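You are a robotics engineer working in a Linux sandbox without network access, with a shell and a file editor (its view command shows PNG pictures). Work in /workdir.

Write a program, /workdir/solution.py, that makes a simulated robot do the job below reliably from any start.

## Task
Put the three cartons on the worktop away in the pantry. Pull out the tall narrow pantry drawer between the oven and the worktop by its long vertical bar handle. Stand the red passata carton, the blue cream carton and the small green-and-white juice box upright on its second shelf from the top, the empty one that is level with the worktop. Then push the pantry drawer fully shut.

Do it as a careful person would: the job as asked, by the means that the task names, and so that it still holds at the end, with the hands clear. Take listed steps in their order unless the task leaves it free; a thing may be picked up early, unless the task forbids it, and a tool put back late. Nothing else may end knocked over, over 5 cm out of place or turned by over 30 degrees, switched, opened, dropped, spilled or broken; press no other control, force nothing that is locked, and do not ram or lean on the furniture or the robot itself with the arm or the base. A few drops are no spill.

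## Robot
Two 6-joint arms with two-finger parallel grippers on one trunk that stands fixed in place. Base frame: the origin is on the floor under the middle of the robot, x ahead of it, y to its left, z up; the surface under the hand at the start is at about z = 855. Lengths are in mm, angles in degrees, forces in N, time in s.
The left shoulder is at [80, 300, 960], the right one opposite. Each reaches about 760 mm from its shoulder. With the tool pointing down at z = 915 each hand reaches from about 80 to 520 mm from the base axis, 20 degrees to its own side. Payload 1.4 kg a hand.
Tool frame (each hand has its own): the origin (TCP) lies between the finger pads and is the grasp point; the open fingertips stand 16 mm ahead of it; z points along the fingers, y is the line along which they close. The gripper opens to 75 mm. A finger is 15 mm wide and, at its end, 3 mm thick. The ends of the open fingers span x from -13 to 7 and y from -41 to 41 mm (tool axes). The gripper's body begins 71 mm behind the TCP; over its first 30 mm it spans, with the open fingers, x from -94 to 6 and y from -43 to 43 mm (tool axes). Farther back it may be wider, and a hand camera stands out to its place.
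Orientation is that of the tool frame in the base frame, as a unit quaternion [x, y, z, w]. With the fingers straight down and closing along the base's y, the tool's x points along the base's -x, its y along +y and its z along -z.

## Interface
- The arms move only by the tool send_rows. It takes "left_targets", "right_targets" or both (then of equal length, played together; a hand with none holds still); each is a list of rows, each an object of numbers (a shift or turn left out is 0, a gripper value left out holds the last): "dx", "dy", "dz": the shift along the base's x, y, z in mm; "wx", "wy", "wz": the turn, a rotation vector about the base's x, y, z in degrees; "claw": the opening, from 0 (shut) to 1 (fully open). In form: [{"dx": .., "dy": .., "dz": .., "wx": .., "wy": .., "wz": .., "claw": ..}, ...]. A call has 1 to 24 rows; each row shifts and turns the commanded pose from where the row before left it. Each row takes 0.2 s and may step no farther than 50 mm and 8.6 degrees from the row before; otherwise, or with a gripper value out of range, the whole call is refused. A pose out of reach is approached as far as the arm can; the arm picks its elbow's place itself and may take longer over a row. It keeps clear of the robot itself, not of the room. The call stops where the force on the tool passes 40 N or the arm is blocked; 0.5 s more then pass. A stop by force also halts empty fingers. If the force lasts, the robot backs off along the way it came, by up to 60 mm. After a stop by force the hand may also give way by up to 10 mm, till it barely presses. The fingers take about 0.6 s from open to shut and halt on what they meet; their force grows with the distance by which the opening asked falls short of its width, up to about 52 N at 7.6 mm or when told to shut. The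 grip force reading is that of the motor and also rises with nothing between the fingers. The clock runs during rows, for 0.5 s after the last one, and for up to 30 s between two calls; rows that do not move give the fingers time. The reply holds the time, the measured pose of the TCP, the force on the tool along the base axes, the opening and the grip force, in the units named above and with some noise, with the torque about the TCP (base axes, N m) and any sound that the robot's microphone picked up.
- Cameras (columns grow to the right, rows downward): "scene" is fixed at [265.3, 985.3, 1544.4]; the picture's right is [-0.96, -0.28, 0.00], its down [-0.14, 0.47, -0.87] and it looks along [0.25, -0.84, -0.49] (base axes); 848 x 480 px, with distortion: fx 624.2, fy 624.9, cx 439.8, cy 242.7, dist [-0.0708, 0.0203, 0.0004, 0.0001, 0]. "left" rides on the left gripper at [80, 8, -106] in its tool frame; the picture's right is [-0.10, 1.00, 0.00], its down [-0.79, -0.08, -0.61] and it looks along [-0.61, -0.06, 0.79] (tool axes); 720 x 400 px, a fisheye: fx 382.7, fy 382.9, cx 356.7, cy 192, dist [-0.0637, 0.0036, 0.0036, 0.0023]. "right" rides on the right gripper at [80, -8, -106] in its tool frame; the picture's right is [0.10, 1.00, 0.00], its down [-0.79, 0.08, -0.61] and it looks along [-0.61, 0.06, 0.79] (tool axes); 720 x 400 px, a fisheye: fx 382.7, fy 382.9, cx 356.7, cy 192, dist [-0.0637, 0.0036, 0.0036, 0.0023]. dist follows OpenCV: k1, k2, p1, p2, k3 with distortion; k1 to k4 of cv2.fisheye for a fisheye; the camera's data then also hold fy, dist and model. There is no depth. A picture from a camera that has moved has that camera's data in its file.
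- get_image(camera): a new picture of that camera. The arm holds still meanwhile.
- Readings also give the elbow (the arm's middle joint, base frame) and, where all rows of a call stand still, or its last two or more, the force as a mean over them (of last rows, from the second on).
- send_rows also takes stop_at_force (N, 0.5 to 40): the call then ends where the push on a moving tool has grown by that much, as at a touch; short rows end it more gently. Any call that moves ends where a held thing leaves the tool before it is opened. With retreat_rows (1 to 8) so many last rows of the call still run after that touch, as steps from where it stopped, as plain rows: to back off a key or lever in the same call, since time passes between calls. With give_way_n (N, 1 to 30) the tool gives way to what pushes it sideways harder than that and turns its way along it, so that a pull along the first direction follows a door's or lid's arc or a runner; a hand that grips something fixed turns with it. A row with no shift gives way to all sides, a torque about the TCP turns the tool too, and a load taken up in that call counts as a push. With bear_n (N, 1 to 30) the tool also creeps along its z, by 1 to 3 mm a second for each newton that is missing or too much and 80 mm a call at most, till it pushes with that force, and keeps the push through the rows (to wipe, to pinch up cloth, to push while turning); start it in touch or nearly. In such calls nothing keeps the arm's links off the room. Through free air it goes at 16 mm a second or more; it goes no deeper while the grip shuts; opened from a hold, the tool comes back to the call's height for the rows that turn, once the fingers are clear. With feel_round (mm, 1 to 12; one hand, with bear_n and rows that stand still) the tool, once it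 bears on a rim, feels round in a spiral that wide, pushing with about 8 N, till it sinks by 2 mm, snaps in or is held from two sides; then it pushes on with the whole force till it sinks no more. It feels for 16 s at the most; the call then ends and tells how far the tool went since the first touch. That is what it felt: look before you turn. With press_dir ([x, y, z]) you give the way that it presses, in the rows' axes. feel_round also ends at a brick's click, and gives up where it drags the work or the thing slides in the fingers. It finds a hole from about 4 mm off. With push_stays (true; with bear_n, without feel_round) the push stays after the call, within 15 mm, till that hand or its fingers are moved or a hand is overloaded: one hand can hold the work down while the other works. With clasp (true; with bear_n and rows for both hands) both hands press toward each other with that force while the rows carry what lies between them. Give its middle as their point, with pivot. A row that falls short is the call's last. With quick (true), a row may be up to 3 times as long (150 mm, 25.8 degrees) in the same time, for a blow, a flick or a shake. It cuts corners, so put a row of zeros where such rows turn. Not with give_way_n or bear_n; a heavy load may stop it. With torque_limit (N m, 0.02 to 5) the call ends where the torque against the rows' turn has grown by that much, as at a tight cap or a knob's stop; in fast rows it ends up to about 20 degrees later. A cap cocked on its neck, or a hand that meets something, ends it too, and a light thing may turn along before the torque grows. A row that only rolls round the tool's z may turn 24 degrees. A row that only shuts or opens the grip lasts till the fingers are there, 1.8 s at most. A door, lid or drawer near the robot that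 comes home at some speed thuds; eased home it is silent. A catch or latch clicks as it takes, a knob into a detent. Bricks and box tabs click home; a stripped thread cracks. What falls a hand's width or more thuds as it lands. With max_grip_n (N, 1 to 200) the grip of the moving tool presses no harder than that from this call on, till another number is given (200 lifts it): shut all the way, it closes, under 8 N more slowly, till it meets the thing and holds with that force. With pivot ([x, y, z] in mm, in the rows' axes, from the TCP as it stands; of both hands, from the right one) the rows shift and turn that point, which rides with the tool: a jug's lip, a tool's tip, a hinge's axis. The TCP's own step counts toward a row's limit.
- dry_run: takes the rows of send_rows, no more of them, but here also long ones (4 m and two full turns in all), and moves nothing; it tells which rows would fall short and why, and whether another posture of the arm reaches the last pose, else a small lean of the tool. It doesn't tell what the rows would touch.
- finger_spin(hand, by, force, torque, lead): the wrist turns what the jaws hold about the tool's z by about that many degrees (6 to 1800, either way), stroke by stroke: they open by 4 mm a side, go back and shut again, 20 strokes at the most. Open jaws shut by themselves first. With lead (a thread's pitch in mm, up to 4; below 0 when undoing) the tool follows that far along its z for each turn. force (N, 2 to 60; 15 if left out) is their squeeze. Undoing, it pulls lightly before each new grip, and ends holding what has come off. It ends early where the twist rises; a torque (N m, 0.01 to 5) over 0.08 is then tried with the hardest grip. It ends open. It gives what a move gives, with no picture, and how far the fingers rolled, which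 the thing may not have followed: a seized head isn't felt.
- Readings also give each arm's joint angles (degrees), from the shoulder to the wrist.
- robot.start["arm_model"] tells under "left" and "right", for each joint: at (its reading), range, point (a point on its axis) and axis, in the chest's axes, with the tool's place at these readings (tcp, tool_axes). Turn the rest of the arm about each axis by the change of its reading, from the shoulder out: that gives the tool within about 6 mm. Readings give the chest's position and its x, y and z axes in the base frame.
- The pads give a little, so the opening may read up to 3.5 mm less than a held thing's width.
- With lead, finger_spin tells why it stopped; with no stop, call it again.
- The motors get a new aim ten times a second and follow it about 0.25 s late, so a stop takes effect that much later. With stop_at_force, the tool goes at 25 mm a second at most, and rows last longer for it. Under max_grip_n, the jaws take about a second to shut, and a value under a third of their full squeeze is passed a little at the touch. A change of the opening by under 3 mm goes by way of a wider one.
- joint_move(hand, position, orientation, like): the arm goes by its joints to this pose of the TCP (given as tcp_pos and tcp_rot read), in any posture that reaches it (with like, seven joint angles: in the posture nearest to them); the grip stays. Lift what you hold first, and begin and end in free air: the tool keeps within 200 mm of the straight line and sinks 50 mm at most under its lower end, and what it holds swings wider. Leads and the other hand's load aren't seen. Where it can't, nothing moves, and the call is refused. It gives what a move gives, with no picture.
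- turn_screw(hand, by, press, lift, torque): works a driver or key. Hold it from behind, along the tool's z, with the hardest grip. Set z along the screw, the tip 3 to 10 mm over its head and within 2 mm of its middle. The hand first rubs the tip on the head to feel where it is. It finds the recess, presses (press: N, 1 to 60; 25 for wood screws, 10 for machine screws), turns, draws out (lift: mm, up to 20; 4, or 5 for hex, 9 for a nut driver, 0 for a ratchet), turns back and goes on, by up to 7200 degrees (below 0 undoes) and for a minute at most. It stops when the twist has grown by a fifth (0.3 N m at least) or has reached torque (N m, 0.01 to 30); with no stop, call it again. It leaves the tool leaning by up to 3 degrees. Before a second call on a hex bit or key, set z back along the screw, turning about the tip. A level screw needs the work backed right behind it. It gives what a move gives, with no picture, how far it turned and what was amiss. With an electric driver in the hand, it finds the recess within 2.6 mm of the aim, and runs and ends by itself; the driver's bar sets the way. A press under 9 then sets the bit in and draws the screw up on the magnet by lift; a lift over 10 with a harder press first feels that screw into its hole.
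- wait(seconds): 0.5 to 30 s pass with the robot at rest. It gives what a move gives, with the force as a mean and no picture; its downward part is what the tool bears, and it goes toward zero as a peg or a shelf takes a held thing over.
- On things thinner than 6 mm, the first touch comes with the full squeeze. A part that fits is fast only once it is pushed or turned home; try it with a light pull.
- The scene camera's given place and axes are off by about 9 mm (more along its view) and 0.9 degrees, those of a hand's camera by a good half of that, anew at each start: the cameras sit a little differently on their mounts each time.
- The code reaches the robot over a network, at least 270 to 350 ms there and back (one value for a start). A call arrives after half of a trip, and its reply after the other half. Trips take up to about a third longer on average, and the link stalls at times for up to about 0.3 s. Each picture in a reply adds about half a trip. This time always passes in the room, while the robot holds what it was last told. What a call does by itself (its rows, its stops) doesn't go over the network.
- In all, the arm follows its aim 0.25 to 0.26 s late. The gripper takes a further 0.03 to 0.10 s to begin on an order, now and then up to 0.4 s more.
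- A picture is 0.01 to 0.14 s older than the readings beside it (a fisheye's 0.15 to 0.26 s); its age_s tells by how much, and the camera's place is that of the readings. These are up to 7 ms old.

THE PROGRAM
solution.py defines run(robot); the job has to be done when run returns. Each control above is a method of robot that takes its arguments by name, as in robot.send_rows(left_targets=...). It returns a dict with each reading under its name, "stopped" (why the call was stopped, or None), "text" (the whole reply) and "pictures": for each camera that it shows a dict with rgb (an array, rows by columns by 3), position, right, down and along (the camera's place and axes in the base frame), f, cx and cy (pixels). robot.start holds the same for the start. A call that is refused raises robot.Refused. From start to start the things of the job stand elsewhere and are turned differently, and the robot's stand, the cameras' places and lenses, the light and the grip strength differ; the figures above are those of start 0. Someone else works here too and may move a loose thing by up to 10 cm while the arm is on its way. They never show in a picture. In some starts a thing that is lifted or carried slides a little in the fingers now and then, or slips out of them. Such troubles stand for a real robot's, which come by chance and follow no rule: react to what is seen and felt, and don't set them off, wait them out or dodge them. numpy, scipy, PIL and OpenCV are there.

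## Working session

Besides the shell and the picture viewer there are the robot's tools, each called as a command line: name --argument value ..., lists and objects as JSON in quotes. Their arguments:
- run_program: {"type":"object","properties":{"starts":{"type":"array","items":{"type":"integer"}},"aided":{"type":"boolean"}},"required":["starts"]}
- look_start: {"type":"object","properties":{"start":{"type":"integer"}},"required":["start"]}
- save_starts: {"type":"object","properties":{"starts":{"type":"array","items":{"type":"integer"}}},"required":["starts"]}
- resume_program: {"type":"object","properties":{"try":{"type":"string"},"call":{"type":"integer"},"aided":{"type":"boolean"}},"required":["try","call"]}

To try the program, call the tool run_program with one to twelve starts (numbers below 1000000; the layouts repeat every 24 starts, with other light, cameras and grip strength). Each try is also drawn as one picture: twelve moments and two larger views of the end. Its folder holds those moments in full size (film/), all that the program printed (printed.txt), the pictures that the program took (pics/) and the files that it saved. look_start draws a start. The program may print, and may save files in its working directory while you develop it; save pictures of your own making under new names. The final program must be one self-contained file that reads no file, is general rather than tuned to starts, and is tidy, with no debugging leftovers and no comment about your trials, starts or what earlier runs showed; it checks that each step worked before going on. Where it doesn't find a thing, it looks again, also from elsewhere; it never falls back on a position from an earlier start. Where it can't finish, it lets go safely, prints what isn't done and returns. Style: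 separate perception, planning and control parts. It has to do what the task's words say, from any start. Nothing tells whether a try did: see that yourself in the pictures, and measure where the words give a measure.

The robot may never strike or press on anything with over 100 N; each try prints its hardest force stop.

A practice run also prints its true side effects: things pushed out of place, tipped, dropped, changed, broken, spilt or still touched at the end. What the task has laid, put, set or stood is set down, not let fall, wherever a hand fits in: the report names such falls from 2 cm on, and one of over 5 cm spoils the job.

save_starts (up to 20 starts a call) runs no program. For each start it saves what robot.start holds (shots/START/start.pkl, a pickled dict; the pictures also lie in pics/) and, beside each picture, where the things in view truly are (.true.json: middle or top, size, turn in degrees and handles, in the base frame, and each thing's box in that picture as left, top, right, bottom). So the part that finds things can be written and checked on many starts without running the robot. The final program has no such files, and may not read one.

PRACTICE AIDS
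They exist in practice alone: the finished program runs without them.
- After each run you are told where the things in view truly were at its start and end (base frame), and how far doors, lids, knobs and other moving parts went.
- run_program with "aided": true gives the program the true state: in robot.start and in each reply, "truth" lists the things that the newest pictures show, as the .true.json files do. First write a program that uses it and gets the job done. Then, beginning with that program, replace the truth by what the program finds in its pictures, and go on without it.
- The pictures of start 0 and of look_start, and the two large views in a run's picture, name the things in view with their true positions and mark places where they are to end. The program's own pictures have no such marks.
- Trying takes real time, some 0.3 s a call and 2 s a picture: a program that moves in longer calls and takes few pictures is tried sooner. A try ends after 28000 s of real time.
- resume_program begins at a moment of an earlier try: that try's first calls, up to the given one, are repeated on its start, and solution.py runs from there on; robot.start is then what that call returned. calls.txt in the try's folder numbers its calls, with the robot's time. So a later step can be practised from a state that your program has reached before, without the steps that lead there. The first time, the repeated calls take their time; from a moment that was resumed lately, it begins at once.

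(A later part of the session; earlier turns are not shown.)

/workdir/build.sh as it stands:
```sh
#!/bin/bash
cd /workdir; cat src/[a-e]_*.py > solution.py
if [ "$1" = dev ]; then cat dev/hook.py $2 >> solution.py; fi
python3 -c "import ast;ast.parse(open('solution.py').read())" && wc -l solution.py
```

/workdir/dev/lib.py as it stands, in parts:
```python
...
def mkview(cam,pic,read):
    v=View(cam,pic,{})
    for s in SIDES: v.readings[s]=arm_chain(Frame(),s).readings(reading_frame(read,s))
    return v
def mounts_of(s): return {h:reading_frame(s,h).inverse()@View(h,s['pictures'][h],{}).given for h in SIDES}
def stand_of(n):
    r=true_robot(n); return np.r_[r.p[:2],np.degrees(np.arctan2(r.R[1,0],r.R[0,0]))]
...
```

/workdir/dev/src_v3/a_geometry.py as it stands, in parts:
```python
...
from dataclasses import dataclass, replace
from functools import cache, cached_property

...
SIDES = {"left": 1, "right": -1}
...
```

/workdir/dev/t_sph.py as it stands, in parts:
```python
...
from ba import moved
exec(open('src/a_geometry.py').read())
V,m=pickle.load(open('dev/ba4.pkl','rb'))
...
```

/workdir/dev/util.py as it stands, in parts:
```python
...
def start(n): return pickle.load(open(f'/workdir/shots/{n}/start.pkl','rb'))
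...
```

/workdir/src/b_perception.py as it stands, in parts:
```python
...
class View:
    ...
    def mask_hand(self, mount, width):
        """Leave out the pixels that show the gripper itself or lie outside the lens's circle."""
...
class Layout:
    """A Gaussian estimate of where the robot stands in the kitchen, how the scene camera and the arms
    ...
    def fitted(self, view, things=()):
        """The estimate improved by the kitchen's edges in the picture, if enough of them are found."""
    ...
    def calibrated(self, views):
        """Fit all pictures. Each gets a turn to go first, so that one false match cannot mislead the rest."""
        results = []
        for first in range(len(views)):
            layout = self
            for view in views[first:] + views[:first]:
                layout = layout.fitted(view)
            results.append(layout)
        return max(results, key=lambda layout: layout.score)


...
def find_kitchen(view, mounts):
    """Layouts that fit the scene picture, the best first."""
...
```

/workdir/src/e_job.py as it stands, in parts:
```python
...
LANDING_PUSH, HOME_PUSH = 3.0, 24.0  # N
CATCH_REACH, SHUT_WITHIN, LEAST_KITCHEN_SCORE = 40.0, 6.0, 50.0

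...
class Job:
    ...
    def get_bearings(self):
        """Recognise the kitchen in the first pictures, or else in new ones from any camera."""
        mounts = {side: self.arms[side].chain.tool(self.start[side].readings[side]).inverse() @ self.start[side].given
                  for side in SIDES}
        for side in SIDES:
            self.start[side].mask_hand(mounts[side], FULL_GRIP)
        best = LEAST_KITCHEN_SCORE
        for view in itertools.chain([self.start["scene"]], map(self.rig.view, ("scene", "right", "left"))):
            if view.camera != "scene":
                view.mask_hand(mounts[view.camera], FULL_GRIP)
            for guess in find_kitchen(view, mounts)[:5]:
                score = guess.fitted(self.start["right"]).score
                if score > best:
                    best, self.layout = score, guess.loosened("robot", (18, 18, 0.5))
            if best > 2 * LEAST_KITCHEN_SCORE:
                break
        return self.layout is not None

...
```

```bash
cd /workdir && python3 - <<'EOF'
def sub(path, a, b):
    s=open(path).read(); assert s.count(a)==1,(path,a,s.count(a)); open(path,'w').write(s.replace(a,b))
J='src/e_job.py'
sub(J,'''                score = guess.fitted(self.start["right"]).score
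''','''                others = [other for other in self.start.values() if other.camera != view.camera]
                score = reduce(Layout.fitted, others, guess).score
''')
sub(J,"40.0, 6.0, 50.0","40.0, 6.0, 90.0")
sub('src/a_geometry.py',"from functools import cache, cached_property","from functools import cache, cached_property, reduce")
P='src/b_perception.py'
sub(P,'''        results = []
        for first in range(len(views)):
            layout = self
            for view in views[first:] + views[:first]:
                layout = layout.fitted(view)
            results.append(layout)
        return max''','''        results = [reduce(Layout.fitted, views[first:] + views[:first], self) for first in range(len(views))]
        return max''')
EOF
cat > dev/t_kitchen.py <<'EOF'
from lib import *
from multiprocessing import Pool
def one(n):
    s=start(n); V={c:mkview(c,s['pictures'][c],s) for c in ('scene','left','right')}; M=mounts_of(s)
    for h in SIDES: V[h].mask_hand(M[h],75)
    Ls=[(L,reduce(Layout.fitted,[V['left'],V['right']],L).score) for L in find_kitchen(V['scene'],M)[:5]]
    b,sc=max(Ls,key=lambda p:p[1]); wrong=[round(p[1]) for p in Ls if np.abs((p[0].mean[:3]-b.mean[:3])*[1,1,10]).max()>30]
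    e=b.mean[:3]-stand_of(n)
    return f'{n}:{np.hypot(*e[:2]):.0f}mm {sc:.0f}/{max(wrong,default=0)}'
if __name__=='__main__':
    with Pool(2) as p: print(' | '.join(p.map(one,list(map(int,sys.argv[1:])),1)))
EOF
./build.sh dev; python3 dev/t_kitchen.py $(seq 0 23) $(seq 48 87)
```

```text
2215 solution.py
0:12mm 606/229 | 1:21mm 238/72 | 2:10mm 358/305 | 3:15mm 473/0 | 4:14mm 319/0 | 5:7mm 421/0 | 6:12mm 640/532 | 7:12mm 642/342 | 8:17mm 401/230 | 9:2mm 378/105 | 10:11mm 522/194 | 11:15mm 542/0 | 12:5mm 462/0 | 13:23mm 324/207 | 14:8mm 617/0 | 15:16mm 602/329 | 16:8mm 368/131 | 17:11mm 361/312 | 18:9mm 546/260 | 19:8mm 571/0 | 20:26mm 644/0 | 21:4mm 385/347 | 22:8mm 476/64 | 23:2mm 647/0 | 48:13mm 651/0 | 49:7mm 201/0 | 50:13mm 374/0 | 51:10mm 364/313 | 52:5mm 388/0 | 53:2mm 438/0 | 54:12mm 554/297 | 55:6mm 653/0 | 56:15mm 380/132 | 57:24mm 563/481 | 58:14mm 496/202 | 59:6mm 505/0 | 60:1mm 510/0 | 61:25mm 320/227 | 62:3mm 613/0 | 63:8mm 346/294 | 64:12mm 263/45 | 65:11mm 373/350 | 66:20mm 453/0 | 67:18mm 543/0 | 68:12mm 631/340 | 69:12mm 586/0 | 70:9mm 353/0 | 71:12mm 581/0 | 72:7mm 609/0 | 73:7mm 291/120 | 74:13mm 470/426 | 75:13mm 371/354 | 76:19mm 356/126 | 77:5mm 439/0 | 78:5mm 307/278 | 79:10mm 665/394 | 80:21mm 420/0 | 81:14mm 615/314 | 82:8mm 427/203 | 83:12mm 570/490 | 84:6mm 508/0 | 85:15mm 410/0 | 86:2mm 606/0 | 87:9mm 318/275
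```

```bash
cd /workdir && cp -r src dev/src_v4 && ./build.sh dev
```

```text
2215 solution.py
```

run_program --starts '[89,90,91,92,93,94,95,96,97,98,102,108]' --aided true

```text
start 89: the program ran to its end; ended at 510 s after 163 calls; force stops 0; side effects: none; picture: runs/012_start89/film.png
truly, at the start (base frame, mm): narrow pantry drawer middle [919.0, 60.0, 745.0], slid to 0.0 (shut 0.0, open 440.0); juice box middle [434.0, -314.0, 914.0], turned -72.0 degrees; passata carton middle [612.0, -173.0, 921.0], turned 135.0 degrees; double cream carton middle [515.0, -465.0, 921.0], turned 63.0 degrees; lid middle [434.0, -314.0, 971.0], turned -72.0 degrees; lid middle [515.0, -465.0, 986.0], turned 63.0 degrees; top drawer middle [549.0, -453.0, 723.0], slid to 0.0 (shut 0.0, open 430.0); lid middle [612.0, -173.0, 986.0], turned 135.0 degrees
truly, at the end (base frame, mm): narrow pantry drawer middle [919.0, 60.0, 745.0], slid to -0.0 (shut 0.0, open 440.0)
truly, parts that move: narrow pantry drawer slides from 0 (shut) to 440 (open) mm: 0 at the start, 0 to 414.4 on the way, -0 at the end; top drawer slides from 0 (shut) to 430 (open) mm: 0 at the start, 0 to 0 on the way, 0 at the end
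TRUTH {op: 414.4; juice: [ 14.1  49.5 850.   70.    0. ]; passata: [101.8  43.8 850.   69.    0. ]; cream: [221.3  71.4 850.   80.    0. ]}
      layout [ 398.2  694.9 -133.8] [-1.1  0.8 -0.2 -1.7  0.9 -0.4  0.1 -1.1] op 413.8
    #150 t475 l n3 at [ 465.8   30.  1010.  -150.    -0. ] err [ 1.8 -0.4 -3.6] rot 0.3 F [-1.2 -1.4 -1.9] w 46.0 0.0 
    #151 t477 l n8 at [ 409.5   -2.5 1010.  -150.    -0. ] err [-0.4  0.9  0.3] rot 0.3 F [0.8 4.2 0.2] w 46.0 0.0 
    #152 t479 l n2 at [ 409.5   -2.5 1010.  -150.    -0. ] err [-1.3  0.9  0.5] rot 0.6 F [ 0.8  2.4 -0.3] w 14.3 55.1 
  < take_bar cpu 1.6 Move(10.5 left None)
  > slide_drawer left [..]
    #153 t483 l n16 at [ 254.    -0.4 1010.  -175.     0. ] err [4.9 1.1 1. ] rot 0.6 F [5.9 9.5 0.5] w 13.4 55.8 
    #154 t487 l n16 at [  43.7   -0.4 1010.  -175.    -0. ] err [3.5 2.3 3. ] rot 1.2 F [8.  6.7 0.5] w 13.4 56.1 
    #155 t490 l n13 at [  16.3   -0.5 1010.  -173.7    0. ] err [4.2 2.4 3.8] rot 2.1 F [ 2.3 -1.6  2.6] w 13.4 55.7 
    #156 t494 l n13 at [  -4.9   -0.9 1010.  -170.    -0. ] err [-1.4 -0.   3.5] rot 1.3 F [7.  7.9 0.4] w 13.6 56.2 
  > push_home left
    #157 t496 l n5 at [  -8.9   -0.9 1010.  -170.     0. ] err [-1.3  1.   3.8] rot 1.1 F [8.4 8.7 0.3] w 13.6 56.2  heard=click
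    #158 t498 l n5 at [ -12.9   -0.9 1010.  -170.     0. ] err [1.1 1.3 3.7] rot 0.5 F [11.3 10.5  0.2] w 13.6 55.7 
  < push_home cpu 0.0 True
  > leave_bar left
    #159 t499 l n2 at [ -12.9   -0.9 1010.  -170.     0. ] err [0.7 1.  3.6] rot 0.4 F [ 7.2  6.4 -0.6] w 45.6 0.0 
    #160 t503 l n15 at [  51.1   10.4 1010.  -170.     0. ] err [-0.6  1.8 -2.5] rot 0.3 F [-6.  -7.   0.1] w 45.6 0.0 
      #161 get_image {'camera': 'left'} TRUTH {op: -0.0; juice: [-400.2   49.5  850.    70.     0. ]; passata: [-312.5   43.8  850.    69.     0. ]; cream: [-193.    71.4  850.    80.     0. ]}
      layout [ 398.   694.7 -133.8] [-1.   1.  -0.1 -1.5  0.9 -0.4  0.1 -1.1] op 1.6
      #162 get_image {'camera': 'scene'} TRUTH {op: -0.0; juice: [-400.2   49.5  850.    70.     0. ]; passata: [-312.5   43.8  850.    69.     0. ]; cream: [-193.    71.4  850.    80.     0. ]}
      layout [ 398.1  694.8 -133.9] [-9.7  4.5 12.3  0.5  0.1  0.8] op 1.1
< shut_pantry cpu 2.6 True
> stand_back
  #163 t510 l n22 at [ 705.   174.4 1120.   -63.9   40. ] err [0.4 1.1 1.8] rot 0.5 F [-2.6  0.9 -3.6] w 45.6 0.1 
< stand_back cpu 0.1 True
> not_done
< not_done cpu 0.0 ()
The three cartons are put away and the pantry is shut.
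CPU 169.109155748

start 90: the program ran to its end; ended at 413 s after 128 calls; force stops 0; side effects: none; picture: runs/012_start90/film.png
truly, at the start (base frame, mm): narrow pantry drawer middle [543.0, -608.0, 745.0], slid to 0.0 (shut 0.0, open 440.0); juice box middle [115.0, -550.0, 914.0], turned 154.0 degrees; passata carton middle [324.0, -642.0, 921.0], turned 18.0 degrees; double cream carton middle [251.0, -768.0, 921.0], turned 18.0 degrees; lid middle [115.0, -550.0, 971.0], turned 154.0 degrees; lid middle [324.0, -642.0, 986.0], turned 18.0 degrees; lid middle [251.0, -768.0, 986.0], turned 18.0 degrees; top drawer middle [-82.0, -708.0, 723.0], slid to 0.0 (shut 0.0, open 430.0); red cup middle [0.0, -940.0, 925.0], turned -90.0 degrees
truly, at the end (base frame, mm): narrow pantry drawer middle [543.0, -608.0, 745.0], slid to -0.0 (shut 0.0, open 440.0); juice box middle [451.0, -540.0, 909.0], turned -87.0 degrees; passata carton middle [478.0, -765.0, 916.0], turned 0.0 degrees; double cream carton middle [467.0, -632.0, 916.0], turned 88.0 degrees; lid middle [451.0, -540.0, 966.0], turned -87.0 degrees; lid middle [478.0, -765.0, 981.0], turned 0.0 degrees; red cup middle [0.0, -940.0, 925.0], turned -90.0 degrees
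truly, parts that move: narrow pantry drawer slides from 0 (shut) to 440 (open) mm: 0 at the start, 0 to 399.1 on the way, -0 at the end; top drawer slides from 0 (shut) to 430 (open) mm: 0 at the start, 0 to 0 on the way, 0 at the end; oven temperature dial turns from 0 (shut) to 260 (open) degrees: 0 at the start, 0 to 0 on the way, 0 at the end
    #114 t383 r n14 at [ 416.1   58.  1080.  -105.    -0. ] err [0.4 0.8 0.4] rot 0.4 F [-1.8  1.9  2.1] w 66.3 0.1 
    #115 t385 r n2 at [ 416.1   58.  1080.  -105.    -0. ] err [-0.1  0.8  1. ] rot 0.6 F [-3.   3.2 -0.8] w 46.7 0.1 
      #116 get_image {'camera': 'right'} TRUTH {op: 399.0; juice: [254.  91. 850.   3.   0.]; passata: [ 29.  64. 850. -90.   0.]; cream: [162.  75. 850.  -2.   0.]}
      layout [394.6 547.3 -89.8] [-0.1  0.9  0.3 -1.4 -0.8 -0.4 -0.1 -1. ] op 400.4
    #117 t387 r n3 at [ 416.   58. 1080. -105.   -0.] err [0.6 0.4 0.7] rot 0.5 F [ 1.6  0.1 -0.7] w 46.7 0.1 
    #118 t390 r n8 at [ 399.1   -4.8 1080.  -105.     0. ] err [0.9 0.3 2.5] rot 0.4 F [-6.   5.9 -0.7] w 46.7 0.0 
    #119 t391 r n2 at [ 399.1   -4.8 1080.  -105.     0. ] err [0.3 0.7 1.3] rot 0.3 F [-2.9  3.9  0. ] w 14.2 52.0 
  < take_bar cpu 1.4 Move(25.7 right None)
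  > slide_drawer right [..]
    #120 t397 r n23 at [  47.2   -4.8 1080.  -105.     0. ] err [21.1 -2.1  2.1] rot 5.3 F [ 2.8 -1.6  0.7] w 14.1 51.6 
    #121 t400 r n12 at [  -1.3   -4.8 1080.  -105.     0. ] err [13.5 -2.3  2.3] rot 4.1 F [0.5 1.9 0.8] w 13.7 52.2 
  > push_home right
    #122 t401 r n3 at [  -5.3   -4.8 1080.  -105.     0. ] err [ 3.3 -2.8  2.3] rot 1.5 F [ 0.4  2.9 -0.4] w 13.8 51.9  heard=click
    #123 t403 r n3 at [  -9.3   -4.8 1080.  -105.     0. ] err [ 6.9 -2.8  2.2] rot 1.5 F [2.5 4.5 0.3] w 13.8 51.6 
  < push_home cpu 0.0 True
  > leave_bar right
    #124 t404 r n2 at [  -9.3   -4.8 1080.  -105.     0. ] err [ 3.7 -2.5  3. ] rot 0.8 F [ 1.3  3.8 -0.9] w 45.6 0.1 
    #125 t406 r n8 at [   7.5   58.  1080.  -105.    -0. ] err [ 0.2 -0.7 -0.9] rot 0.2 F [-1.7 -3.6  1.1] w 45.6 0.1 
      #126 get_image {'camera': 'right'} TRUTH {op: -0.0; juice: [-145.   91.  850.    3.    0.]; passata: [-370.   64.  850.  -90.    0.]; cream: [-237.   75.  850.   -2.    0.]}
      layout [394.7 547.3 -89.8] [-0.4  0.8  0.6 -1.2 -0.6 -0.4 -0.1 -1. ] op -5.5
      #127 get_image {'camera': 'scene'} TRUTH {op: -0.0; juice: [-145.   91.  850.    3.    0.]; passata: [-370.   64.  850.  -90.    0.]; cream: [-237.   75.  850.   -2.    0.]}
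      layout [394.7 547.3 -89.8] [-0.2 -6.5 -6.8  0.1  1.   0.7] op -5.3
< shut_pantry cpu 2.3 True
> stand_back
  #128 t413 r n18 at [-186.8  383.1 1120.  -159.8   40. ] err [ 0.9 -0.8  0.6] rot 0.3 F [ 2.6 -0.5 -3.1] w 45.6 0.0 
< stand_back cpu 0.3 True
> not_done
< not_done cpu 0.0 ()
The three cartons are put away and the pantry is shut.
CPU 154.477751631

start 91: the program ran to its end; ended at 712 s after 232 calls; force stops 0; side effects: none; picture: runs/012_start91/film.png
truly, at the start (base frame, mm): narrow pantry drawer middle [919.0, 60.0, 745.0], slid to 0.0 (shut 0.0, open 440.0); juice box middle [530.0, -364.0, 914.0], turned -107.0 degrees; passata carton middle [605.0, -272.0, 921.0], turned -148.0 degrees; double cream carton middle [762.0, -310.0, 921.0], turned -137.0 degrees; lid middle [530.0, -364.0, 971.0], turned -107.0 degrees; lid middle [605.0, -272.0, 986.0], turned -148.0 degrees; top drawer middle [549.0, -453.0, 723.0], slid to 0.0 (shut 0.0, open 430.0); lid middle [762.0, -310.0, 986.0], turned -137.0 degrees; red cup middle [652.0, -607.0, 925.0], turned -45.0 degrees
truly, at the end (base frame, mm): narrow pantry drawer middle [919.0, 60.0, 745.0], slid to -0.0 (shut 0.0, open 440.0)
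truly, parts that move: narrow pantry drawer slides from 0 (shut) to 440 (open) mm: 0 at the start, 0 to 415.5 on the way, -0 at the end; top drawer slides from 0 (shut) to 430 (open) mm: 0 at the start, 0 to 0 on the way, 0 at the end
 err [ 2.7  0.6 -1.3] rot 0.9 F [-1.1  5.7  1.1] w 75.0 0.0 
    #218 t676 l n2 at [ 466.8   30.  1010.  -150.    -0. ] err [ 2.5  0.3 -2. ] rot 1.1 F [-1.   2.4  0.3] w 45.7 0.1 
      #219 get_image {'camera': 'left'} TRUTH {op: 415.5; juice: [ 14.1  56.6 850.   70.    0. ]; passata: [102.5  43.1 850.   71.    0. ]; cream: [225.6  57.3 850.  -10.    0. ]}
      layout [ 386.1  685.6 -134.9] [ 0.1  0.7  0.2  2.9  0.7  2.4  0.1 -0.9] op 414.6
    #220 t678 l n3 at [ 466.6   30.  1010.  -150.     0. ] err [ 1.6 -0.3 -1.5] rot 0.6 F [ 1.5 -4.2 -2. ] w 45.7 0.1 
    #221 t680 l n8 at [ 410.3   -2.5 1010.  -150.    -0. ] err [1.9 0.6 0.5] rot 0.6 F [ 0.7  4.2 -0.7] w 45.7 0.1 
    #222 t682 l n2 at [ 410.3   -2.5 1010.  -150.    -0. ] err [ 0.4  1.5 -0.9] rot 0.8 F [1.4 4.7 0.7] w 14.6 53.1 
  < take_bar cpu 1.1 Move(10.1 left None)
  > slide_drawer left [..]
    #223 t686 l n16 at [ 251.3   -0.4 1010.  -174.9    0. ] err [ 3.7  1.7 -0.7] rot 0.3 F [5.5 9.3 0.7] w 13.9 52.6 
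    #224 t690 l n16 at [  43.8    0.  1010.  -180.    -0. ] err [5.2 2.5 0.6] rot 1.3 F [ 8.1  5.9 -0.1] w 13.8 53.1 
    #225 t695 l n21 at [  -5.   -0. 1010. -180.   -0.] err [-2.1 -0.2  1.8] rot 2.0 F [12.1 14.4  0.1] w 13.7 52.8 
  > push_home left
    #226 t697 l n5 at [  -9.   -0. 1010. -180.   -0.] err [-1.1  1.5  2.1] rot 1.4 F [ 8.1  8.7 -0.7] w 13.7 53.3  heard=click
    #227 t699 l n5 at [ -13.   -0. 1010. -180.   -0.] err [1.8 1.1 1.9] rot 0.7 F [10.2  9.2 -0.2] w 13.7 53.2 
  < push_home cpu 0.0 True
  > leave_bar left
    #228 t701 l n2 at [ -13.   -0. 1010. -180.   -0.] err [ 2.9 -0.6  2.6] rot 0.8 F [-1.2 -0.9  0.6] w 46.1 0.0 
    #229 t705 l n13 at [  52.   -0. 1010. -180.   -0.] err [-1.2  2.6 -3.5] rot 0.4 F [-4.5 -5.5 -0.9] w 46.1 0.0 
      #230 get_image {'camera': 'left'} TRUTH {op: -0.0; juice: [-400.9   57.3  850.    70.     0. ]; passata: [-313.2   43.1  850.    71.     0. ]; cream: [-188.8   57.3  850.   -10.     0. ]}
      layout [ 386.   685.4 -135. ] [ 0.2  0.8  0.2  3.1  0.9  2.3  0.2 -0.9] op 2.2
      #231 get_image {'camera': 'scene'} TRUTH {op: -0.0; cream: [-188.8   57.3  850.   -10.     0. ]}
      layout [ 386.   685.5 -135. ] [ 0.2  7.8 -1.8 -0.4  0.5  0.5] op 1.0
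< shut_pantry cpu 1.7 True
> stand_back
  #232 t712 l n22 at [ 682.7  159.1 1120.   -65.    40. ] err [ 2.6 -0.1  1.5] rot 0.3 F [-2.1  1.1 -5.2] w 46.1 0.0 
< stand_back cpu 0.0 True
> not_done
< not_done cpu 0.0 ()
The three cartons are put away and the pantry is shut.
CPU 248.108647679

start 92: the program ran to its end; ended at 429 s after 137 calls; force stops 0; side effects: none; picture: runs/012_start92/film.png
truly, at the start (base frame, mm): narrow pantry drawer middle [919.0, -11.0, 745.0], slid to 0.0 (shut 0.0, open 440.0); juice box middle [611.0, -280.0, 914.0], turned 175.0 degrees; passata carton middle [665.0, -159.0, 921.0], turned 130.0 degrees; double cream carton middle [723.0, -322.0, 921.0], turned 142.0 degrees; lid middle [611.0, -280.0, 971.0], turned 175.0 degrees; top drawer middle [549.0, -523.0, 723.0], slid to 0.0 (shut 0.0, open 430.0); lid middle [665.0, -159.0, 986.0], turned 130.0 degrees; lid middle [723.0, -322.0, 986.0], turned 142.0 degrees
truly, at the end (base frame, mm): narrow pantry drawer middle [919.0, -11.0, 745.0], slid to -0.0 (shut 0.0, open 440.0)
truly, parts that move: narrow pantry drawer slides from 0 (shut) to 440 (open) mm: 0 at the start, 0 to 420.8 on the way, -0 at the end; top drawer slides from 0 (shut) to 430 (open) mm: 0 at the start, 0 to 0 on the way, 0 at the end
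 juice: [120.2  62.2 850.  -88.    0. ]; passata: [ 15.6  46.7 850.   67.    0. ]; cream: [224.9  75.  850.  -90.    0. ]}
      layout [ 439.8  639.2 -134.2] [-0.4  0.3 -0.   0.9  0.   0.2  0.1 -0.4] op 420.4
    #124 t393 l n3 at [ 476.8   20.5 1010.  -160.    -0. ] err [ 0.2  0.3 -1.4] rot 0.6 F [ 0.3  2.1 -0.1] w 46.2 0.0 
    #125 t395 l n8 at [ 415.8   -1.7 1010.  -160.    -0. ] err [0.  0.1 2.7] rot 0.2 F [1.  5.3 0. ] w 46.2 0.0 
    #126 t397 l n2 at [ 415.8   -1.7 1010.  -160.    -0. ] err [ 0.6 -0.6  2. ] rot 0.5 F [0.2 3.3 0.7] w 14.0 57.1 
  < take_bar cpu 1.6 Move(8.9 left None)
  > slide_drawer left [..]
    #127 t401 l n16 at [ 245.7   -0.  1010.  -180.     0. ] err [ 3.6 -0.6  2.5] rot 0.3 F [5.3 3.1 1.5] w 14.0 57.2 
    #128 t405 l n16 at [  44.5    0.  1010.  -180.     0. ] err [ 4.  -1.1  3.4] rot 1.2 F [15.  11.8  0. ] w 14.0 56.9 
    #129 t409 l n14 at [  16.7   -0.1 1010.  -178.8   -0. ] err [ 5.3 -0.9  4.1] rot 1.9 F [9.6 4.8 0.3] w 14.0 57.3 
    #130 t412 l n14 at [  -5.    -0.4 1010.  -175.    -0. ] err [-1.  -2.   4.6] rot 1.1 F [ 6.1  5.6 -0.8] w 13.8 56.9 
  > push_home left
    #131 t414 l n5 at [  -9.    -0.4 1010.  -175.    -0. ] err [ 0.3 -1.7  4.3] rot 0.5 F [12.8  8.5  0.3] w 13.8 57.2  heard=click
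    #132 t416 l n6 at [ -13.    -0.4 1010.  -175.    -0. ] err [ 4.  -1.7  4.1] rot 1.0 F [13.8  7.7  0.5] w 13.8 57.2 
  < push_home cpu 0.0 True
  > leave_bar left
    #133 t418 l n2 at [ -13.    -0.4 1010.  -175.    -0. ] err [ 5.1 -2.1  2.2] rot 1.2 F [-4.5 -3.7  0.5] w 45.7 0.0 
    #134 t422 l n15 at [  51.8    5.2 1010.  -175.    -0. ] err [-0.6 -0.8 -3.7] rot 0.4 F [-6.1 -4.7 -0.4] w 45.7 0.0 
      #135 get_image {'camera': 'left'} TRUTH {op: -0.0; juice: [-300.5   61.5  850.   -88.     0. ]; passata: [-405.2   46.   850.    67.     0. ]; cream: [-195.2   75.   850.   -90.     0. ]}
      layout [ 439.7  639.2 -134.2] [-0.8  0.5  0.   1.   0.2  0.1  0.1 -0.4] op 2.5
      #136 get_image {'camera': 'scene'} TRUTH {op: -0.0; juice: [-300.5   61.5  850.   -88.     0. ]; passata: [-405.2   46.   850.    67.     0. ]; cream: [-195.2   75.   850.   -90.     0. ]}
      layout [ 439.7  639.2 -134.2] [-0.8  2.5 10.6 -0.5  0.8 -0.5] op 2.2
< shut_pantry cpu 2.6 True
> stand_back
  #137 t429 l n22 at [ 743.5  117.  1120.   -64.2   40. ] err [-0.3 -2.6  2.3] rot 0.9 F [-1.7  2.2 -5.7] w 45.7 0.3 
< stand_back cpu 0.1 True
> not_done
< not_done cpu 0.0 ()
The three cartons are put away and the pantry is shut.
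CPU 126.126944248

start 93: the program ran to its end; ended at 410 s after 139 calls; force stops 0; side effects: none; picture: runs/012_start93/film.png
truly, at the start (base frame, mm): narrow pantry drawer middle [919.0, -11.0, 745.0], slid to 0.0 (shut 0.0, open 440.0); juice box middle [569.0, -339.0, 914.0], turned -43.0 degrees; passata carton middle [650.0, -192.0, 921.0], turned 95.0 degrees; double cream carton middle [722.0, -302.0, 921.0], turned -1.0 degrees; lid middle [569.0, -339.0, 971.0], turned -43.0 degrees; lid middle [650.0, -192.0, 986.0], turned 95.0 degrees; top drawer middle [549.0, -523.0, 723.0], slid to 0.0 (shut 0.0, open 430.0); lid middle [722.0, -302.0, 986.0], turned -1.0 degrees; red cup middle [703.0, -626.0, 925.0], turned -45.0 degrees
truly, at the end (base frame, mm): narrow pantry drawer middle [919.0, -11.0, 745.0], slid to -0.0 (shut 0.0, open 440.0)
truly, parts that move: narrow pantry drawer slides from 0 (shut) to 440 (open) mm: 0 at the start, 0 to 418.3 on the way, -0 at the end; top drawer slides from 0 (shut) to 430 (open) mm: 0 at the start, 0 to 0 on the way, 0 at the end
 0.1 
      #125 get_image {'camera': 'left'} TRUTH {op: 418.3; juice: [270.1  65.1 850.  -89.    0. ]; passata: [ 24.7  48.8 850.   53.    0. ]; cream: [173.9  73.5 850.   88.    0. ]}
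      layout [ 444.4  641.9 -136.5] [ 1.9  1.2  0.4  2.  -0.1  1.7  0.  -1.5] op 418.3
    #126 t374 l n3 at [ 474.6   20.5 1010.  -160.    -0. ] err [-0.5 -1.1  4.1] rot 0.3 F [ 0.9 -1.9  0.9] w 45.9 0.1 
    #127 t376 l n8 at [ 413.6   -1.7 1010.  -160.    -0. ] err [-0.8 -0.2  2.6] rot 0.6 F [ 1.   3.  -0.4] w 45.9 0.1 
    #128 t378 l n2 at [ 413.6   -1.7 1010.  -160.    -0. ] err [-0.8 -0.3  1.3] rot 0.4 F [ 1.4  3.6 -1. ] w 13.8 57.9 
  < take_bar cpu 2.0 Move(8.7 left None)
  > slide_drawer left [..]
    #129 t382 l n16 at [ 247.6   -0.  1010.  -180.     0. ] err [ 5.6 -0.1  1.4] rot 0.3 F [9.4 9.9 0.3] w 13.7 57.8 
    #130 t386 l n16 at [  44.2   -0.  1010.  -180.     0. ] err [ 4.4 -1.   2.8] rot 1.2 F [12.6  7.3 -1.1] w 13.7 57.9 
    #131 t389 l n13 at [  15.6   -0.  1010.  -180.     0. ] err [ 4.2 -1.5  3.4] rot 1.3 F [ 9.8  5.7 -0.1] w 13.7 57.6 
    #132 t393 l n13 at [  -5.   -0. 1010. -180.   -0.] err [-2.  -2.6  4.4] rot 1.6 F [ 6.4  5.3 -0.3] w 13.7 57.9 
  > push_home left
    #133 t394 l n5 at [  -9.   -0. 1010. -180.    0.] err [-0.6 -2.4  4.2] rot 1.2 F [8.6 8.  0.1] w 13.7 57.9  heard=click
    #134 t396 l n6 at [ -13.   -0. 1010. -180.   -0.] err [ 2.3 -3.   4.3] rot 0.6 F [11.4  7.5 -0.5] w 13.7 58.1 
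  < push_home cpu 0.0 True
  > leave_bar left
    #135 t399 l n2 at [ -13.   -0. 1010. -180.   -0.] err [ 3.8 -4.7  5.1] rot 0.7 F [-1.3 -0.8  0.5] w 45.7 0.1 
    #136 t403 l n15 at [  52.    0. 1010. -180.   -0.] err [-0.5  1.4 -2.8] rot 0.3 F [-7.4 -5.6 -1.5] w 45.7 0.1 
      #137 get_image {'camera': 'left'} TRUTH {op: -0.0; juice: [-148.5   65.1  850.   -89.     0. ]; passata: [-393.9   48.8  850.    53.     0. ]; cream: [-244.    74.2  850.    88.     0. ]}
      layout [ 444.3  641.9 -136.5] [ 1.6  1.5  0.5  2.2 -0.2  1.4 -0.  -1.5] op 2.3
      #138 get_image {'camera': 'scene'} TRUTH {op: -0.0; juice: [-148.5   65.1  850.   -89.     0. ]; cream: [-244.    74.2  850.    88.     0. ]}
      layout [ 444.3  641.9 -136.5] [12.6  2.2 16.5 -0.8 -0.8 -0.8] op 1.9
< shut_pantry cpu 2.9 True
> stand_back
  #139 t410 l n22 at [ 726.6  107.7 1120.   -66.5   40. ] err [-0.  -1.6  1.1] rot 0.6 F [ 0.6  0.5 -0.9] w 45.7 0.0 
< stand_back cpu 0.1 True
> not_done
< not_done cpu 0.0 ()
The three cartons are put away and the pantry is shut.
CPU 111.380156328

start 94: the program ran to its end; ended at 433 s after 137 calls; force stops 0; side effects: none; picture: runs/012_start94/film.png
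truly, at the start (base frame, mm): narrow pantry drawer middle [543.0, -558.0, 745.0], slid to 0.0 (shut 0.0, open 440.0); juice box middle [151.0, -747.0, 914.0], turned 36.0 degrees; passata carton middle [241.0, -571.0, 921.0], turned -116.0 degrees; double cream carton middle [120.0, -883.0, 921.0], turned -155.0 degrees; lid middle [241.0, -571.0, 986.0], turned -116.0 degrees
truly, at the end (base frame, mm): narrow pantry drawer middle [543.0, -558.0, 745.0], slid to 0.0 (shut 0.0, open 440.0); juice box middle [459.0, -486.0, 909.0], turned 91.0 degrees; passata carton middle [487.0, -673.0, 916.0], turned -15.0 degrees; double cream carton middle [464.0, -577.0, 916.0], turned -89.0 degrees; lid middle [487.0, -673.0, 981.0], turned -15.0 degrees
truly, parts that move: narrow pantry drawer slides from 0 (shut) to 440 (open) mm: 0 at the start, 0 to 398.2 on the way, 0 at the end; oven temperature dial turns from 0 (shut) to 260 (open) degrees: 0 at the start, 0 to 0 on the way, 0 at the end; top drawer slides from 0 (shut) to 430 (open) mm: 0 at the start, 0 to 0 on the way, 0 at the end
 get_image {'camera': 'right'} TRUTH {op: 398.2; juice: [257.  83. 850.   1.   0.]; passata: [ 70.  55. 850.  75.   0.]; cream: [167.  78. 850.   1.   0.]}
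      layout [348.3 541.7 -91.6] [ 2.1  0.3 -0.1 -1.6  1.5  2.3  0.1 -0.6] op 398.3
    #124 t404 r n3 at [ 413.8   58.  1080.  -105.    -0. ] err [ 1.4 -1.6  4.4] rot 1.0 F [ 2.2 -1.9  1.8] w 46.2 0.0 
    #125 t406 r n8 at [ 397.    -4.8 1080.  -105.     0. ] err [0.9 0.8 1.9] rot 0.3 F [-8.5  7.2 -2.4] w 46.2 0.1 
    #126 t408 r n2 at [ 397.    -4.8 1080.  -105.     0. ] err [0.6 0.1 3.4] rot 0.5 F [-4.3  4.  -0.1] w 14.0 53.5 
  < take_bar cpu 1.5 Move(25.2 right None)
  > slide_drawer right [..]
    #127 t411 r n13 at [ 231.2   -4.8 1080.  -105.     0. ] err [24.7 -2.2  3.2] rot 5.8 F [ 4.2 -3.  -0.6] w 13.9 53.9 
    #128 t414 r n13 at [  48.5   -4.8 1080.  -105.    -0. ] err [25.9 -3.5  2.9] rot 6.1 F [ 4.  -1.1 -0.4] w 13.9 53.6 
    #129 t418 r n12 at [  -1.3   -4.8 1080.  -105.     0. ] err [19.3 -3.1  3. ] rot 5.3 F [ 0.6 -5.7  0.1] w 13.9 54.1 
  > push_home right
    #130 t419 r n3 at [  -5.3   -4.8 1080.  -105.     0. ] err [ 4.6 -2.1  3.2] rot 2.2 F [-0.5 -4.1 -3.3] w 13.9 53.7  heard=click
    #131 t420 r n3 at [  -9.3   -4.8 1080.  -105.     0. ] err [ 7.  -2.4  3. ] rot 2.0 F [ 1.6 -2.7 -2.6] w 13.9 53.9 
  < push_home cpu 0.0 True
  > leave_bar right
    #132 t422 r n2 at [  -9.3   -4.8 1080.  -105.     0. ] err [ 2.1 -1.1  0.4] rot 0.9 F [-0.1 -0.2 -1.5] w 45.9 0.1 
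    #133 t424 r n8 at [   7.5   58.  1080.  -105.    -0. ] err [ 1.1 -0.2  0.7] rot 0.6 F [-0.8 -4.3 -0.3] w 45.9 0.0 
      #134 get_image {'camera': 'right'} TRUTH {op: 0.0; juice: [-141.   83.  850.    1.    0.]; passata: [-328.   55.  850.   75.    0.]; cream: [-232.   78.  850.    1.    0.]}
      layout [348.2 541.7 -91.6] [ 1.9  0.5 -0.2 -1.6  1.8  2.1  0.1 -0.6] op 0.8
      #135 get_image {'camera': 'scene'} TRUTH {op: 0.0; juice: [-141.   83.  850.    1.    0.]; passata: [-328.   55.  850.   75.    0.]; cream: [-232.   78.  850.    1.    0.]}
      layout [348.1 541.7 -91.6] [ 5.5  1.9 11.5 -0.7 -0.6 -0.9] op 0.7
< shut_pantry cpu 2.4 True
> stand_back
  #136 t430 r n13 at [ -21.   247.2 1091.  -145.2   12. ] err [-2.3  3.3  1.9] rot 0.6 F [1.5 0.3 0.1] w 45.9 0.0 
  #137 t433 r n13 at [-238.1  395.5 1120.  -161.6   40. ] err [ 0.5  0.  -0.3] rot 0.4 F [ 1.9  0.9 -2.1] w 45.9 0.0 
< stand_back cpu 0.3 True
> not_done
< not_done cpu 0.0 ()
The three cartons are put away and the pantry is shut.
CPU 149.360853997

start 95: the program ran to its end; ended at 501 s after 173 calls; force stops 0; side effects: cream tipped; cream was dropped, not set down; picture: runs/012_start95/film.png
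truly, at the start (base frame, mm): narrow pantry drawer middle [919.0, -11.0, 745.0], slid to 0.0 (shut 0.0, open 440.0); juice box middle [664.0, -193.0, 914.0], turned -50.0 degrees; passata carton middle [698.0, -107.0, 921.0], turned -126.0 degrees; double cream carton middle [837.0, -281.0, 921.0], turned -116.0 degrees; lid middle [664.0, -193.0, 971.0], turned -50.0 degrees; top drawer middle [549.0, -523.0, 723.0], slid to 0.0 (shut 0.0, open 430.0); lid middle [698.0, -107.0, 986.0], turned -126.0 degrees
truly, at the end (base frame, mm): narrow pantry drawer middle [919.0, -11.0, 745.0], slid to -0.0 (shut 0.0, open 440.0)
truly, parts that move: narrow pantry drawer slides from 0 (shut) to 440 (open) mm: 0 at the start, 0 to 417.9 on the way, -0 at the end; top drawer slides from 0 (shut) to 430 (open) mm: 0 at the start, 0 to 0 on the way, 0 at the end
a: [257.4  80.6 850.  -89.    0. ]}
      layout [ 446.7  645.6 -134. ] [ 0.5 -0.1 -0.2 -1.   3.1 -1.   0.1 -0.4] op 418.4
    #159 t461 l n3 at [ 474.8   20.5 1010.  -160.     0. ] err [-0.9 -0.6 -3.1] rot 0.8 F [ 0.9 -1.3  1. ] w 46.1 0.1 
    #160 t463 l n8 at [ 413.7   -1.7 1010.  -160.    -0. ] err [-1.3 -0.1  1.5] rot 0.4 F [1.6 3.1 0.1] w 46.1 0.0 
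    #161 t465 l n2 at [ 413.7   -1.7 1010.  -160.    -0. ] err [-1.3 -1.3  2.1] rot 0.3 F [2.7 2.5 0. ] w 14.2 53.8 
  < take_bar cpu 1.4 Move(8.6 left None)
  > slide_drawer left [..]
    #162 t469 l n16 at [ 238.9   -0.  1010.  -180.     0. ] err [ 4.6 -1.8  3.2] rot 0.5 F [6.7 4.9 1.1] w 13.7 54.2 
    #163 t473 l n16 at [  44.2   -0.  1010.  -180.     0. ] err [ 5.8 -2.6  5.2] rot 1.1 F [10.   5.9  1.2] w 13.7 54.2 
    #164 t477 l n15 at [  17.5   -0.5 1010.  -174.1   -0. ] err [ 4.8 -2.9  5.8] rot 1.1 F [8.8 4.6 0.9] w 13.6 54.1 
    #165 t481 l n15 at [  -4.9   -0.9 1010.  -170.    -0. ] err [-0.5 -3.9  6.3] rot 1.6 F [3.8 3.3 0.5] w 13.5 54.3 
  > push_home left
    #166 t483 l n6 at [  -8.9   -0.9 1010.  -170.     0. ] err [ 1.9 -3.7  6.1] rot 1.6 F [5.8 3.1 0.6] w 13.5 53.5 
    #167 t485 l n6 at [ -12.9   -0.9 1010.  -170.    -0. ] err [ 2.7 -4.3  6. ] rot 1.1 F [11.3  6.8 -0.1] w 13.5 53.7  heard=click
    #168 t487 l n8 at [ -16.9   -0.9 1010.  -170.    -0. ] err [ 6.  -4.8  5.6] rot 0.6 F [12.8  6.8  2.6] w 13.5 53.4 
  < push_home cpu 0.1 True
  > leave_bar left
    #169 t489 l n2 at [ -16.9   -0.9 1010.  -170.    -0. ] err [-0.6  2.7  2.6] rot 0.5 F [2.  1.8 0.8] w 45.4 0.1 
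    #170 t494 l n19 at [  47.1   10.4 1010.  -170.    -0. ] err [-0.5  0.3 -4.6] rot 0.5 F [-7.1 -4.8 -0.3] w 45.4 0.0 
      #171 get_image {'camera': 'left'} TRUTH {op: -0.0; juice: [-256.7   91.2  850.     0.     0. ]; passata: [-159.8   80.6  850.   -89.     0. ]}
      layout [ 446.9  645.9 -133.9] [-0.   0.2 -0.2 -1.   3.  -1.3  0.1 -0.4] op 2.1
      #172 get_image {'camera': 'scene'} TRUTH {op: -0.0; juice: [-256.7   91.2  850.     0.     0. ]; passata: [-159.8   80.6  850.   -89.     0. ]}
      layout [ 446.9  645.9 -133.9] [ -1.6   2.4 -11.4  -0.6   1.3   1.4] op 1.6
< shut_pantry cpu 2.1 True
> stand_back
  #173 t500 l n23 at [ 753.6  125.4 1120.   -63.9   40. ] err [-1.3  3.2  1.2] rot 0.4 F [-2.   0.2 -3.6] w 45.4 0.0 
< stand_back cpu 0.1 True
> not_done
< not_done cpu 0.0 (the cream carton was not seen upright on the shelf)
Not done: the cream carton was not seen upright on the shelf.
CPU 132.769676634

start 96: the program ran to its end; ended at 702 s after 225 calls; force stops 0; side effects: none; picture: runs/012_start96/film.png
truly, at the start (base frame, mm): narrow pantry drawer middle [919.0, 60.0, 745.0], slid to 0.0 (shut 0.0, open 440.0); juice box middle [541.0, -293.0, 914.0], turned -178.0 degrees; passata carton middle [725.0, -37.0, 921.0], turned 86.0 degrees; double cream carton middle [665.0, -321.0, 921.0], turned -158.0 degrees; lid middle [541.0, -293.0, 971.0], turned -178.0 degrees; top drawer middle [549.0, -453.0, 723.0], slid to 0.0 (shut 0.0, open 430.0); lid middle [665.0, -321.0, 986.0], turned -158.0 degrees; lid middle [725.0, -37.0, 986.0], turned 86.0 degrees; red cup middle [764.0, -552.0, 925.0], turned -45.0 degrees
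truly, at the end (base frame, mm): narrow pantry drawer middle [919.0, 60.0, 745.0], slid to 0.0 (shut 0.0, open 440.0)
truly, parts that move: narrow pantry drawer slides from 0 (shut) to 440 (open) mm: 0 at the start, 0 to 414.7 on the way, 0 at the end; top drawer slides from 0 (shut) to 430 (open) mm: 0 at the start, 0 to 0 on the way, 0 at the end
14.7; passata: [236.9  48.8 850.   80.    0. ]; cream: [123.   52.3 850.  -18.    0. ]}
      layout [ 407.1  701.2 -135.1] [ 0.6  0.3 -0.1 -2.9  1.8  1.7  0.2 -0.8] op 413.8
    #211 t663 l n3 at [ 468.2   25.4 1010.  -155.    -0. ] err [-1.4 -2.3 -1.1] rot 0.5 F [0.6 1.3 0.2] w 46.3 0.1 
    #212 t666 l n8 at [ 409.3   -2.1 1010.  -155.    -0. ] err [ 0.  -0.1  0.3] rot 0.3 F [ 1.5  1.2 -0.3] w 46.3 0.1 
    #213 t667 l n2 at [ 409.3   -2.1 1010.  -155.    -0. ] err [ 0.  -0.5 -0.5] rot 0.5 F [ 1.3  4.  -0.3] w 14.0 51.9 
  < take_bar cpu 1.5 Move(10.6 left None)
  > slide_drawer left [..]
    #214 t671 l n16 at [ 244.5   -0.4 1010.  -175.     0. ] err [ 3.6 -0.6  0.2] rot 0.8 F [ 4.1  4.1 -0.9] w 13.9 51.5 
    #215 t675 l n16 at [  43.7   -0.4 1010.  -175.     0. ] err [ 5.5 -1.   2.3] rot 1.3 F [ 8.1  6.5 -1. ] w 13.8 52.2 
    #216 t679 l n14 at [  16.2   -0.6 1010.  -173.7    0. ] err [ 6.1 -1.2  3.4] rot 1.9 F [-0.9 -5.7  0.7] w 13.8 52.0 
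    #217 t683 l n14 at [  -4.9   -0.9 1010.  -170.    -0. ] err [-1.5 -2.9  3.5] rot 1.6 F [-1.4 -0.1  1.3] w 13.7 52.3 
  > push_home left
    #218 t685 l n5 at [  -8.9   -0.9 1010.  -170.    -0. ] err [-0.6 -3.1  3.7] rot 1.6 F [3.  2.8 0.1] w 13.7 52.4 
    #219 t687 l n6 at [ -12.9   -0.9 1010.  -170.    -0. ] err [ 0.4 -3.8  3.4] rot 1.3 F [2.5 1.3 1.8] w 13.7 51.7  heard=click
    #220 t689 l n7 at [ -16.9   -0.9 1010.  -170.    -0. ] err [ 2.3 -5.4  4.4] rot 1.3 F [-5.4 -5.9  1.8] w 13.7 51.8 
  < push_home cpu 0.0 True
  > leave_bar left
    #221 t690 l n2 at [ -16.9   -0.9 1010.  -170.    -0. ] err [ 0.5 -2.8  1.6] rot 0.8 F [-3.3 -4.   0.6] w 45.7 0.1 
    #222 t695 l n18 at [  47.1   10.4 1010.  -170.    -0. ] err [-1.1  0.8  0. ] rot 0.3 F [-5.  -5.1 -0.4] w 45.7 0.0 
      #223 get_image {'camera': 'left'} TRUTH {op: 0.0; passata: [-177.5   48.8  850.    80.     0. ]; cream: [-291.3   52.3  850.   -18.     0. ]}
      layout [ 407.   701.2 -135.1] [ 0.5  0.6 -0.  -2.8  1.9  1.8  0.2 -0.8] op 2.1
      #224 get_image {'camera': 'scene'} TRUTH {op: 0.0; passata: [-177.5   48.8  850.    80.     0. ]; cream: [-291.3   52.3  850.   -18.     0. ]}
      layout [ 407.   701.2 -135.1] [-8.3 -7.2 10.   0.2 -0.9  0.6] op 2.0
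< shut_pantry cpu 2.1 True
> stand_back
  #225 t702 l n22 at [ 702.2  174.  1120.   -65.1   40. ] err [-0.6 -0.2  1.2] rot 0.4 F [-2.   0.9 -3.2] w 45.7 0.1 
< stand_back cpu 0.0 True
> not_done
< not_done cpu 0.0 ()
The three cartons are put away and the pantry is shut.
CPU 229.897312835

start 97: the program ran to its end; ended at 584 s after 169 calls; force stops 0; side effects: none; picture: runs/012_start97/film.png
truly, at the start (base frame, mm): narrow pantry drawer middle [492.0, -558.0, 745.0], slid to 0.0 (shut 0.0, open 440.0); juice box middle [0.0, -658.0, 914.0], turned -143.0 degrees; passata carton middle [56.0, -554.0, 921.0], turned -106.0 degrees; double cream carton middle [168.0, -657.0, 921.0], turned -18.0 degrees; lid middle [56.0, -554.0, 986.0], turned -106.0 degrees; lid middle [168.0, -657.0, 986.0], turned -18.0 degrees; lid middle [0.0, -658.0, 971.0], turned -143.0 degrees; top drawer middle [-132.0, -658.0, 723.0], slid to 0.0 (shut 0.0, open 430.0); red cup middle [-50.0, -894.0, 925.0], turned -90.0 degrees
truly, at the end (base frame, mm): narrow pantry drawer middle [492.0, -557.0, 745.0], slid to 0.4 (shut 0.0, open 440.0); juice box middle [412.0, -585.0, 909.0], turned -2.0 degrees; passata carton middle [422.0, -677.0, 916.0], turned -20.0 degrees; double cream carton middle [419.0, -492.0, 916.0], turned 89.0 degrees; red cup middle [-50.0, -894.0, 925.0], turned -90.0 degrees
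truly, parts that move: narrow pantry drawer slides from 0 (shut) to 440 (open) mm: 0 at the start, 0 to 401.9 on the way, 0.4 at the end; top drawer slides from 0 (shut) to 430 (open) mm: 0 at the start, 0 to 0 on the way, 0 at the end; oven temperature dial turns from 0 (shut) to 260 (open) degrees: 0 at the start, 0 to 0 on the way, 0 at the end
ge {'camera': 'right'} TRUTH {op: 401.9; juice: [161.  80. 850.  88.   0.]; passata: [ 69.  70. 850.  70.   0.]; cream: [254.  73. 850.  -1.   0.]}
      layout [348.1 497.3 -90.9] [ 2.1  0.5  0.2 -2.3  3.8  2.5  0.4 -1. ] op 402.8
    #156 t552 r n3 at [ 418.3   58.  1080.  -105.    -0. ] err [-0.2 -2.4  1.4] rot 0.3 F [-2.2  1.2 -0.2] w 46.2 0.2 
    #157 t554 r n8 at [ 401.5   -4.8 1080.  -105.    -0. ] err [-1.4 -0.1  2.3] rot 0.3 F [-4.9  4.7 -1.2] w 46.2 0.2 
    #158 t556 r n2 at [ 401.5   -4.8 1080.  -105.    -0. ] err [-1.9 -0.4  0.5] rot 0.5 F [-2.5  3.3  0.3] w 14.5 59.3 
  < take_bar cpu 1.6 Move(27.6 right None)
  > slide_drawer right [..]
    #159 t560 r n13 at [ 230.5   -4.8 1080.  -105.     0. ] err [23.8 -1.3 -1.3] rot 5.7 F [ 5.6 -2.9  0.1] w 14.3 59.3 
    #160 t563 r n13 at [  47.5   -4.8 1080.  -105.    -0. ] err [23.8 -1.1 -2. ] rot 5.7 F [4.7 1.5 0. ] w 14.3 58.9 
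    #161 t566 r n12 at [  -1.3   -4.8 1080.  -105.     0. ] err [15.9 -0.  -2.1] rot 4.8 F [-1.  -3.7 -0.1] w 14.3 59.4 
  > push_home right
    #162 t568 r n3 at [  -5.3   -4.8 1080.  -105.     0. ] err [ 3.8 -0.3 -1.9] rot 1.4 F [-1.2 -2.1  0.1] w 14.3 59.4  heard=click
    #163 t569 r n3 at [  -9.3   -4.8 1080.  -105.    -0. ] err [ 6.1 -0.4 -2.2] rot 1.3 F [ 0.4 -3.8  0.4] w 14.3 59.0 
  < push_home cpu 0.0 True
  > leave_bar right
    #164 t571 r n2 at [  -9.3   -4.8 1080.  -105.    -0. ] err [ 2.4  0.  -2.1] rot 0.9 F [-0.9 -2.3  0. ] w 46.3 0.0 
    #165 t573 r n9 at [   7.5   58.  1080.  -105.    -0. ] err [ 0.6 -0.9  1.1] rot 0.4 F [-0.8 -2.5  0.9] w 46.3 0.2 
      #166 get_image {'camera': 'right'} TRUTH {op: 0.4; juice: [-240.   80.  850.   88.    0.]; passata: [-332.   70.  850.   70.    0.]; cream: [-147.   73.  850.   -1.    0.]}
      layout [348.1 497.3 -90.9] [ 2.   0.4  0.4 -2.2  3.9  2.4  0.4 -1. ] op -6.8
      #167 get_image {'camera': 'scene'} TRUTH {op: 0.4; juice: [-240.   80.  850.   88.    0.]; passata: [-332.   70.  850.   70.    0.]; cream: [-147.   73.  850.   -1.    0.]}
      layout [348.1 497.4 -90.9] [12.  -8.  -1.3  0.3 -0.3 -0.7] op -6.7
< shut_pantry cpu 2.6 True
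> stand_back
  #168 t580 r n16 at [  37.7  174.4 1126.2 -139.6   21.6] err [ 0.7  3.7 -0.7] rot 0.2 F [ 0.8  1.  -0.7] w 46.3 0.1 
  #169 t584 r n16 at [-236.2  343.5 1120.  -160.9   40. ] err [ 2.7  2.  -1.5] rot 0.6 F [ 2.4  0.5 -3. ] w 46.3 0.1 
< stand_back cpu 0.3 True
> not_done
< not_done cpu 0.0 ()
The three cartons are put away and the pantry is shut.
CPU 215.831510262

start 98: the program ran to its end; ended at 594 s after 178 calls; force stops 0; side effects: none; picture: runs/012_start98/film.png
truly, at the start (base frame, mm): narrow pantry drawer middle [919.0, 60.0, 745.0], slid to 0.0 (shut 0.0, open 440.0); juice box middle [478.0, -407.0, 914.0], turned -63.0 degrees; passata carton middle [564.0, -214.0, 921.0], turned 137.0 degrees; double cream carton middle [664.0, -431.0, 921.0], turned -91.0 degrees; lid middle [478.0, -407.0, 971.0], turned -63.0 degrees; lid middle [564.0, -214.0, 986.0], turned 137.0 degrees; top drawer middle [549.0, -453.0, 723.0], slid to 0.0 (shut 0.0, open 430.0); lid middle [664.0, -431.0, 986.0], turned -91.0 degrees; red cup middle [641.0, -618.0, 925.0], turned -45.0 degrees
truly, at the end (base frame, mm): narrow pantry drawer middle [919.0, 60.0, 745.0], slid to -0.0 (shut 0.0, open 440.0)
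truly, parts that move: narrow pantry drawer slides from 0 (shut) to 440 (open) mm: 0 at the start, 0 to 415.7 on the way, -0 at the end; top drawer slides from 0 (shut) to 430 (open) mm: 0 at the start, 0 to 0 on the way, 0 at the end
467.2   30.  1010.  -150.     0. ] err [ 0.2 -0.8 -1.9] rot 0.3 F [-0.4  2.3 -0.7] w 46.1 0.0 
      #165 get_image {'camera': 'left'} TRUTH {op: 415.7; juice: [115.3  54.4 850.   70.    0. ]; passata: [ 16.3  41.7 850.   68.    0. ]; cream: [256.7  71.4 850.  -90.    0. ]}
      layout [ 392.8  686.6 -136.7] [ 2.   0.9  0.4  3.5  1.5  3.4  0.6 -0.9] op 415.0
    #166 t562 l n3 at [ 467.   30. 1010. -150.    0.] err [ 0.5 -0.4  0.4] rot 0.6 F [ 0.1 -0.4 -4. ] w 46.1 0.1 
    #167 t564 l n8 at [ 410.7   -2.5 1010.  -150.    -0. ] err [ 1.5 -0.1  0.1] rot 0.2 F [ 1.3  4.8 -0.1] w 46.1 0.0 
    #168 t566 l n2 at [ 410.7   -2.5 1010.  -150.    -0. ] err [-0.3  1.5  0.3] rot 0.7 F [1.6 3.6 0.7] w 14.0 55.1 
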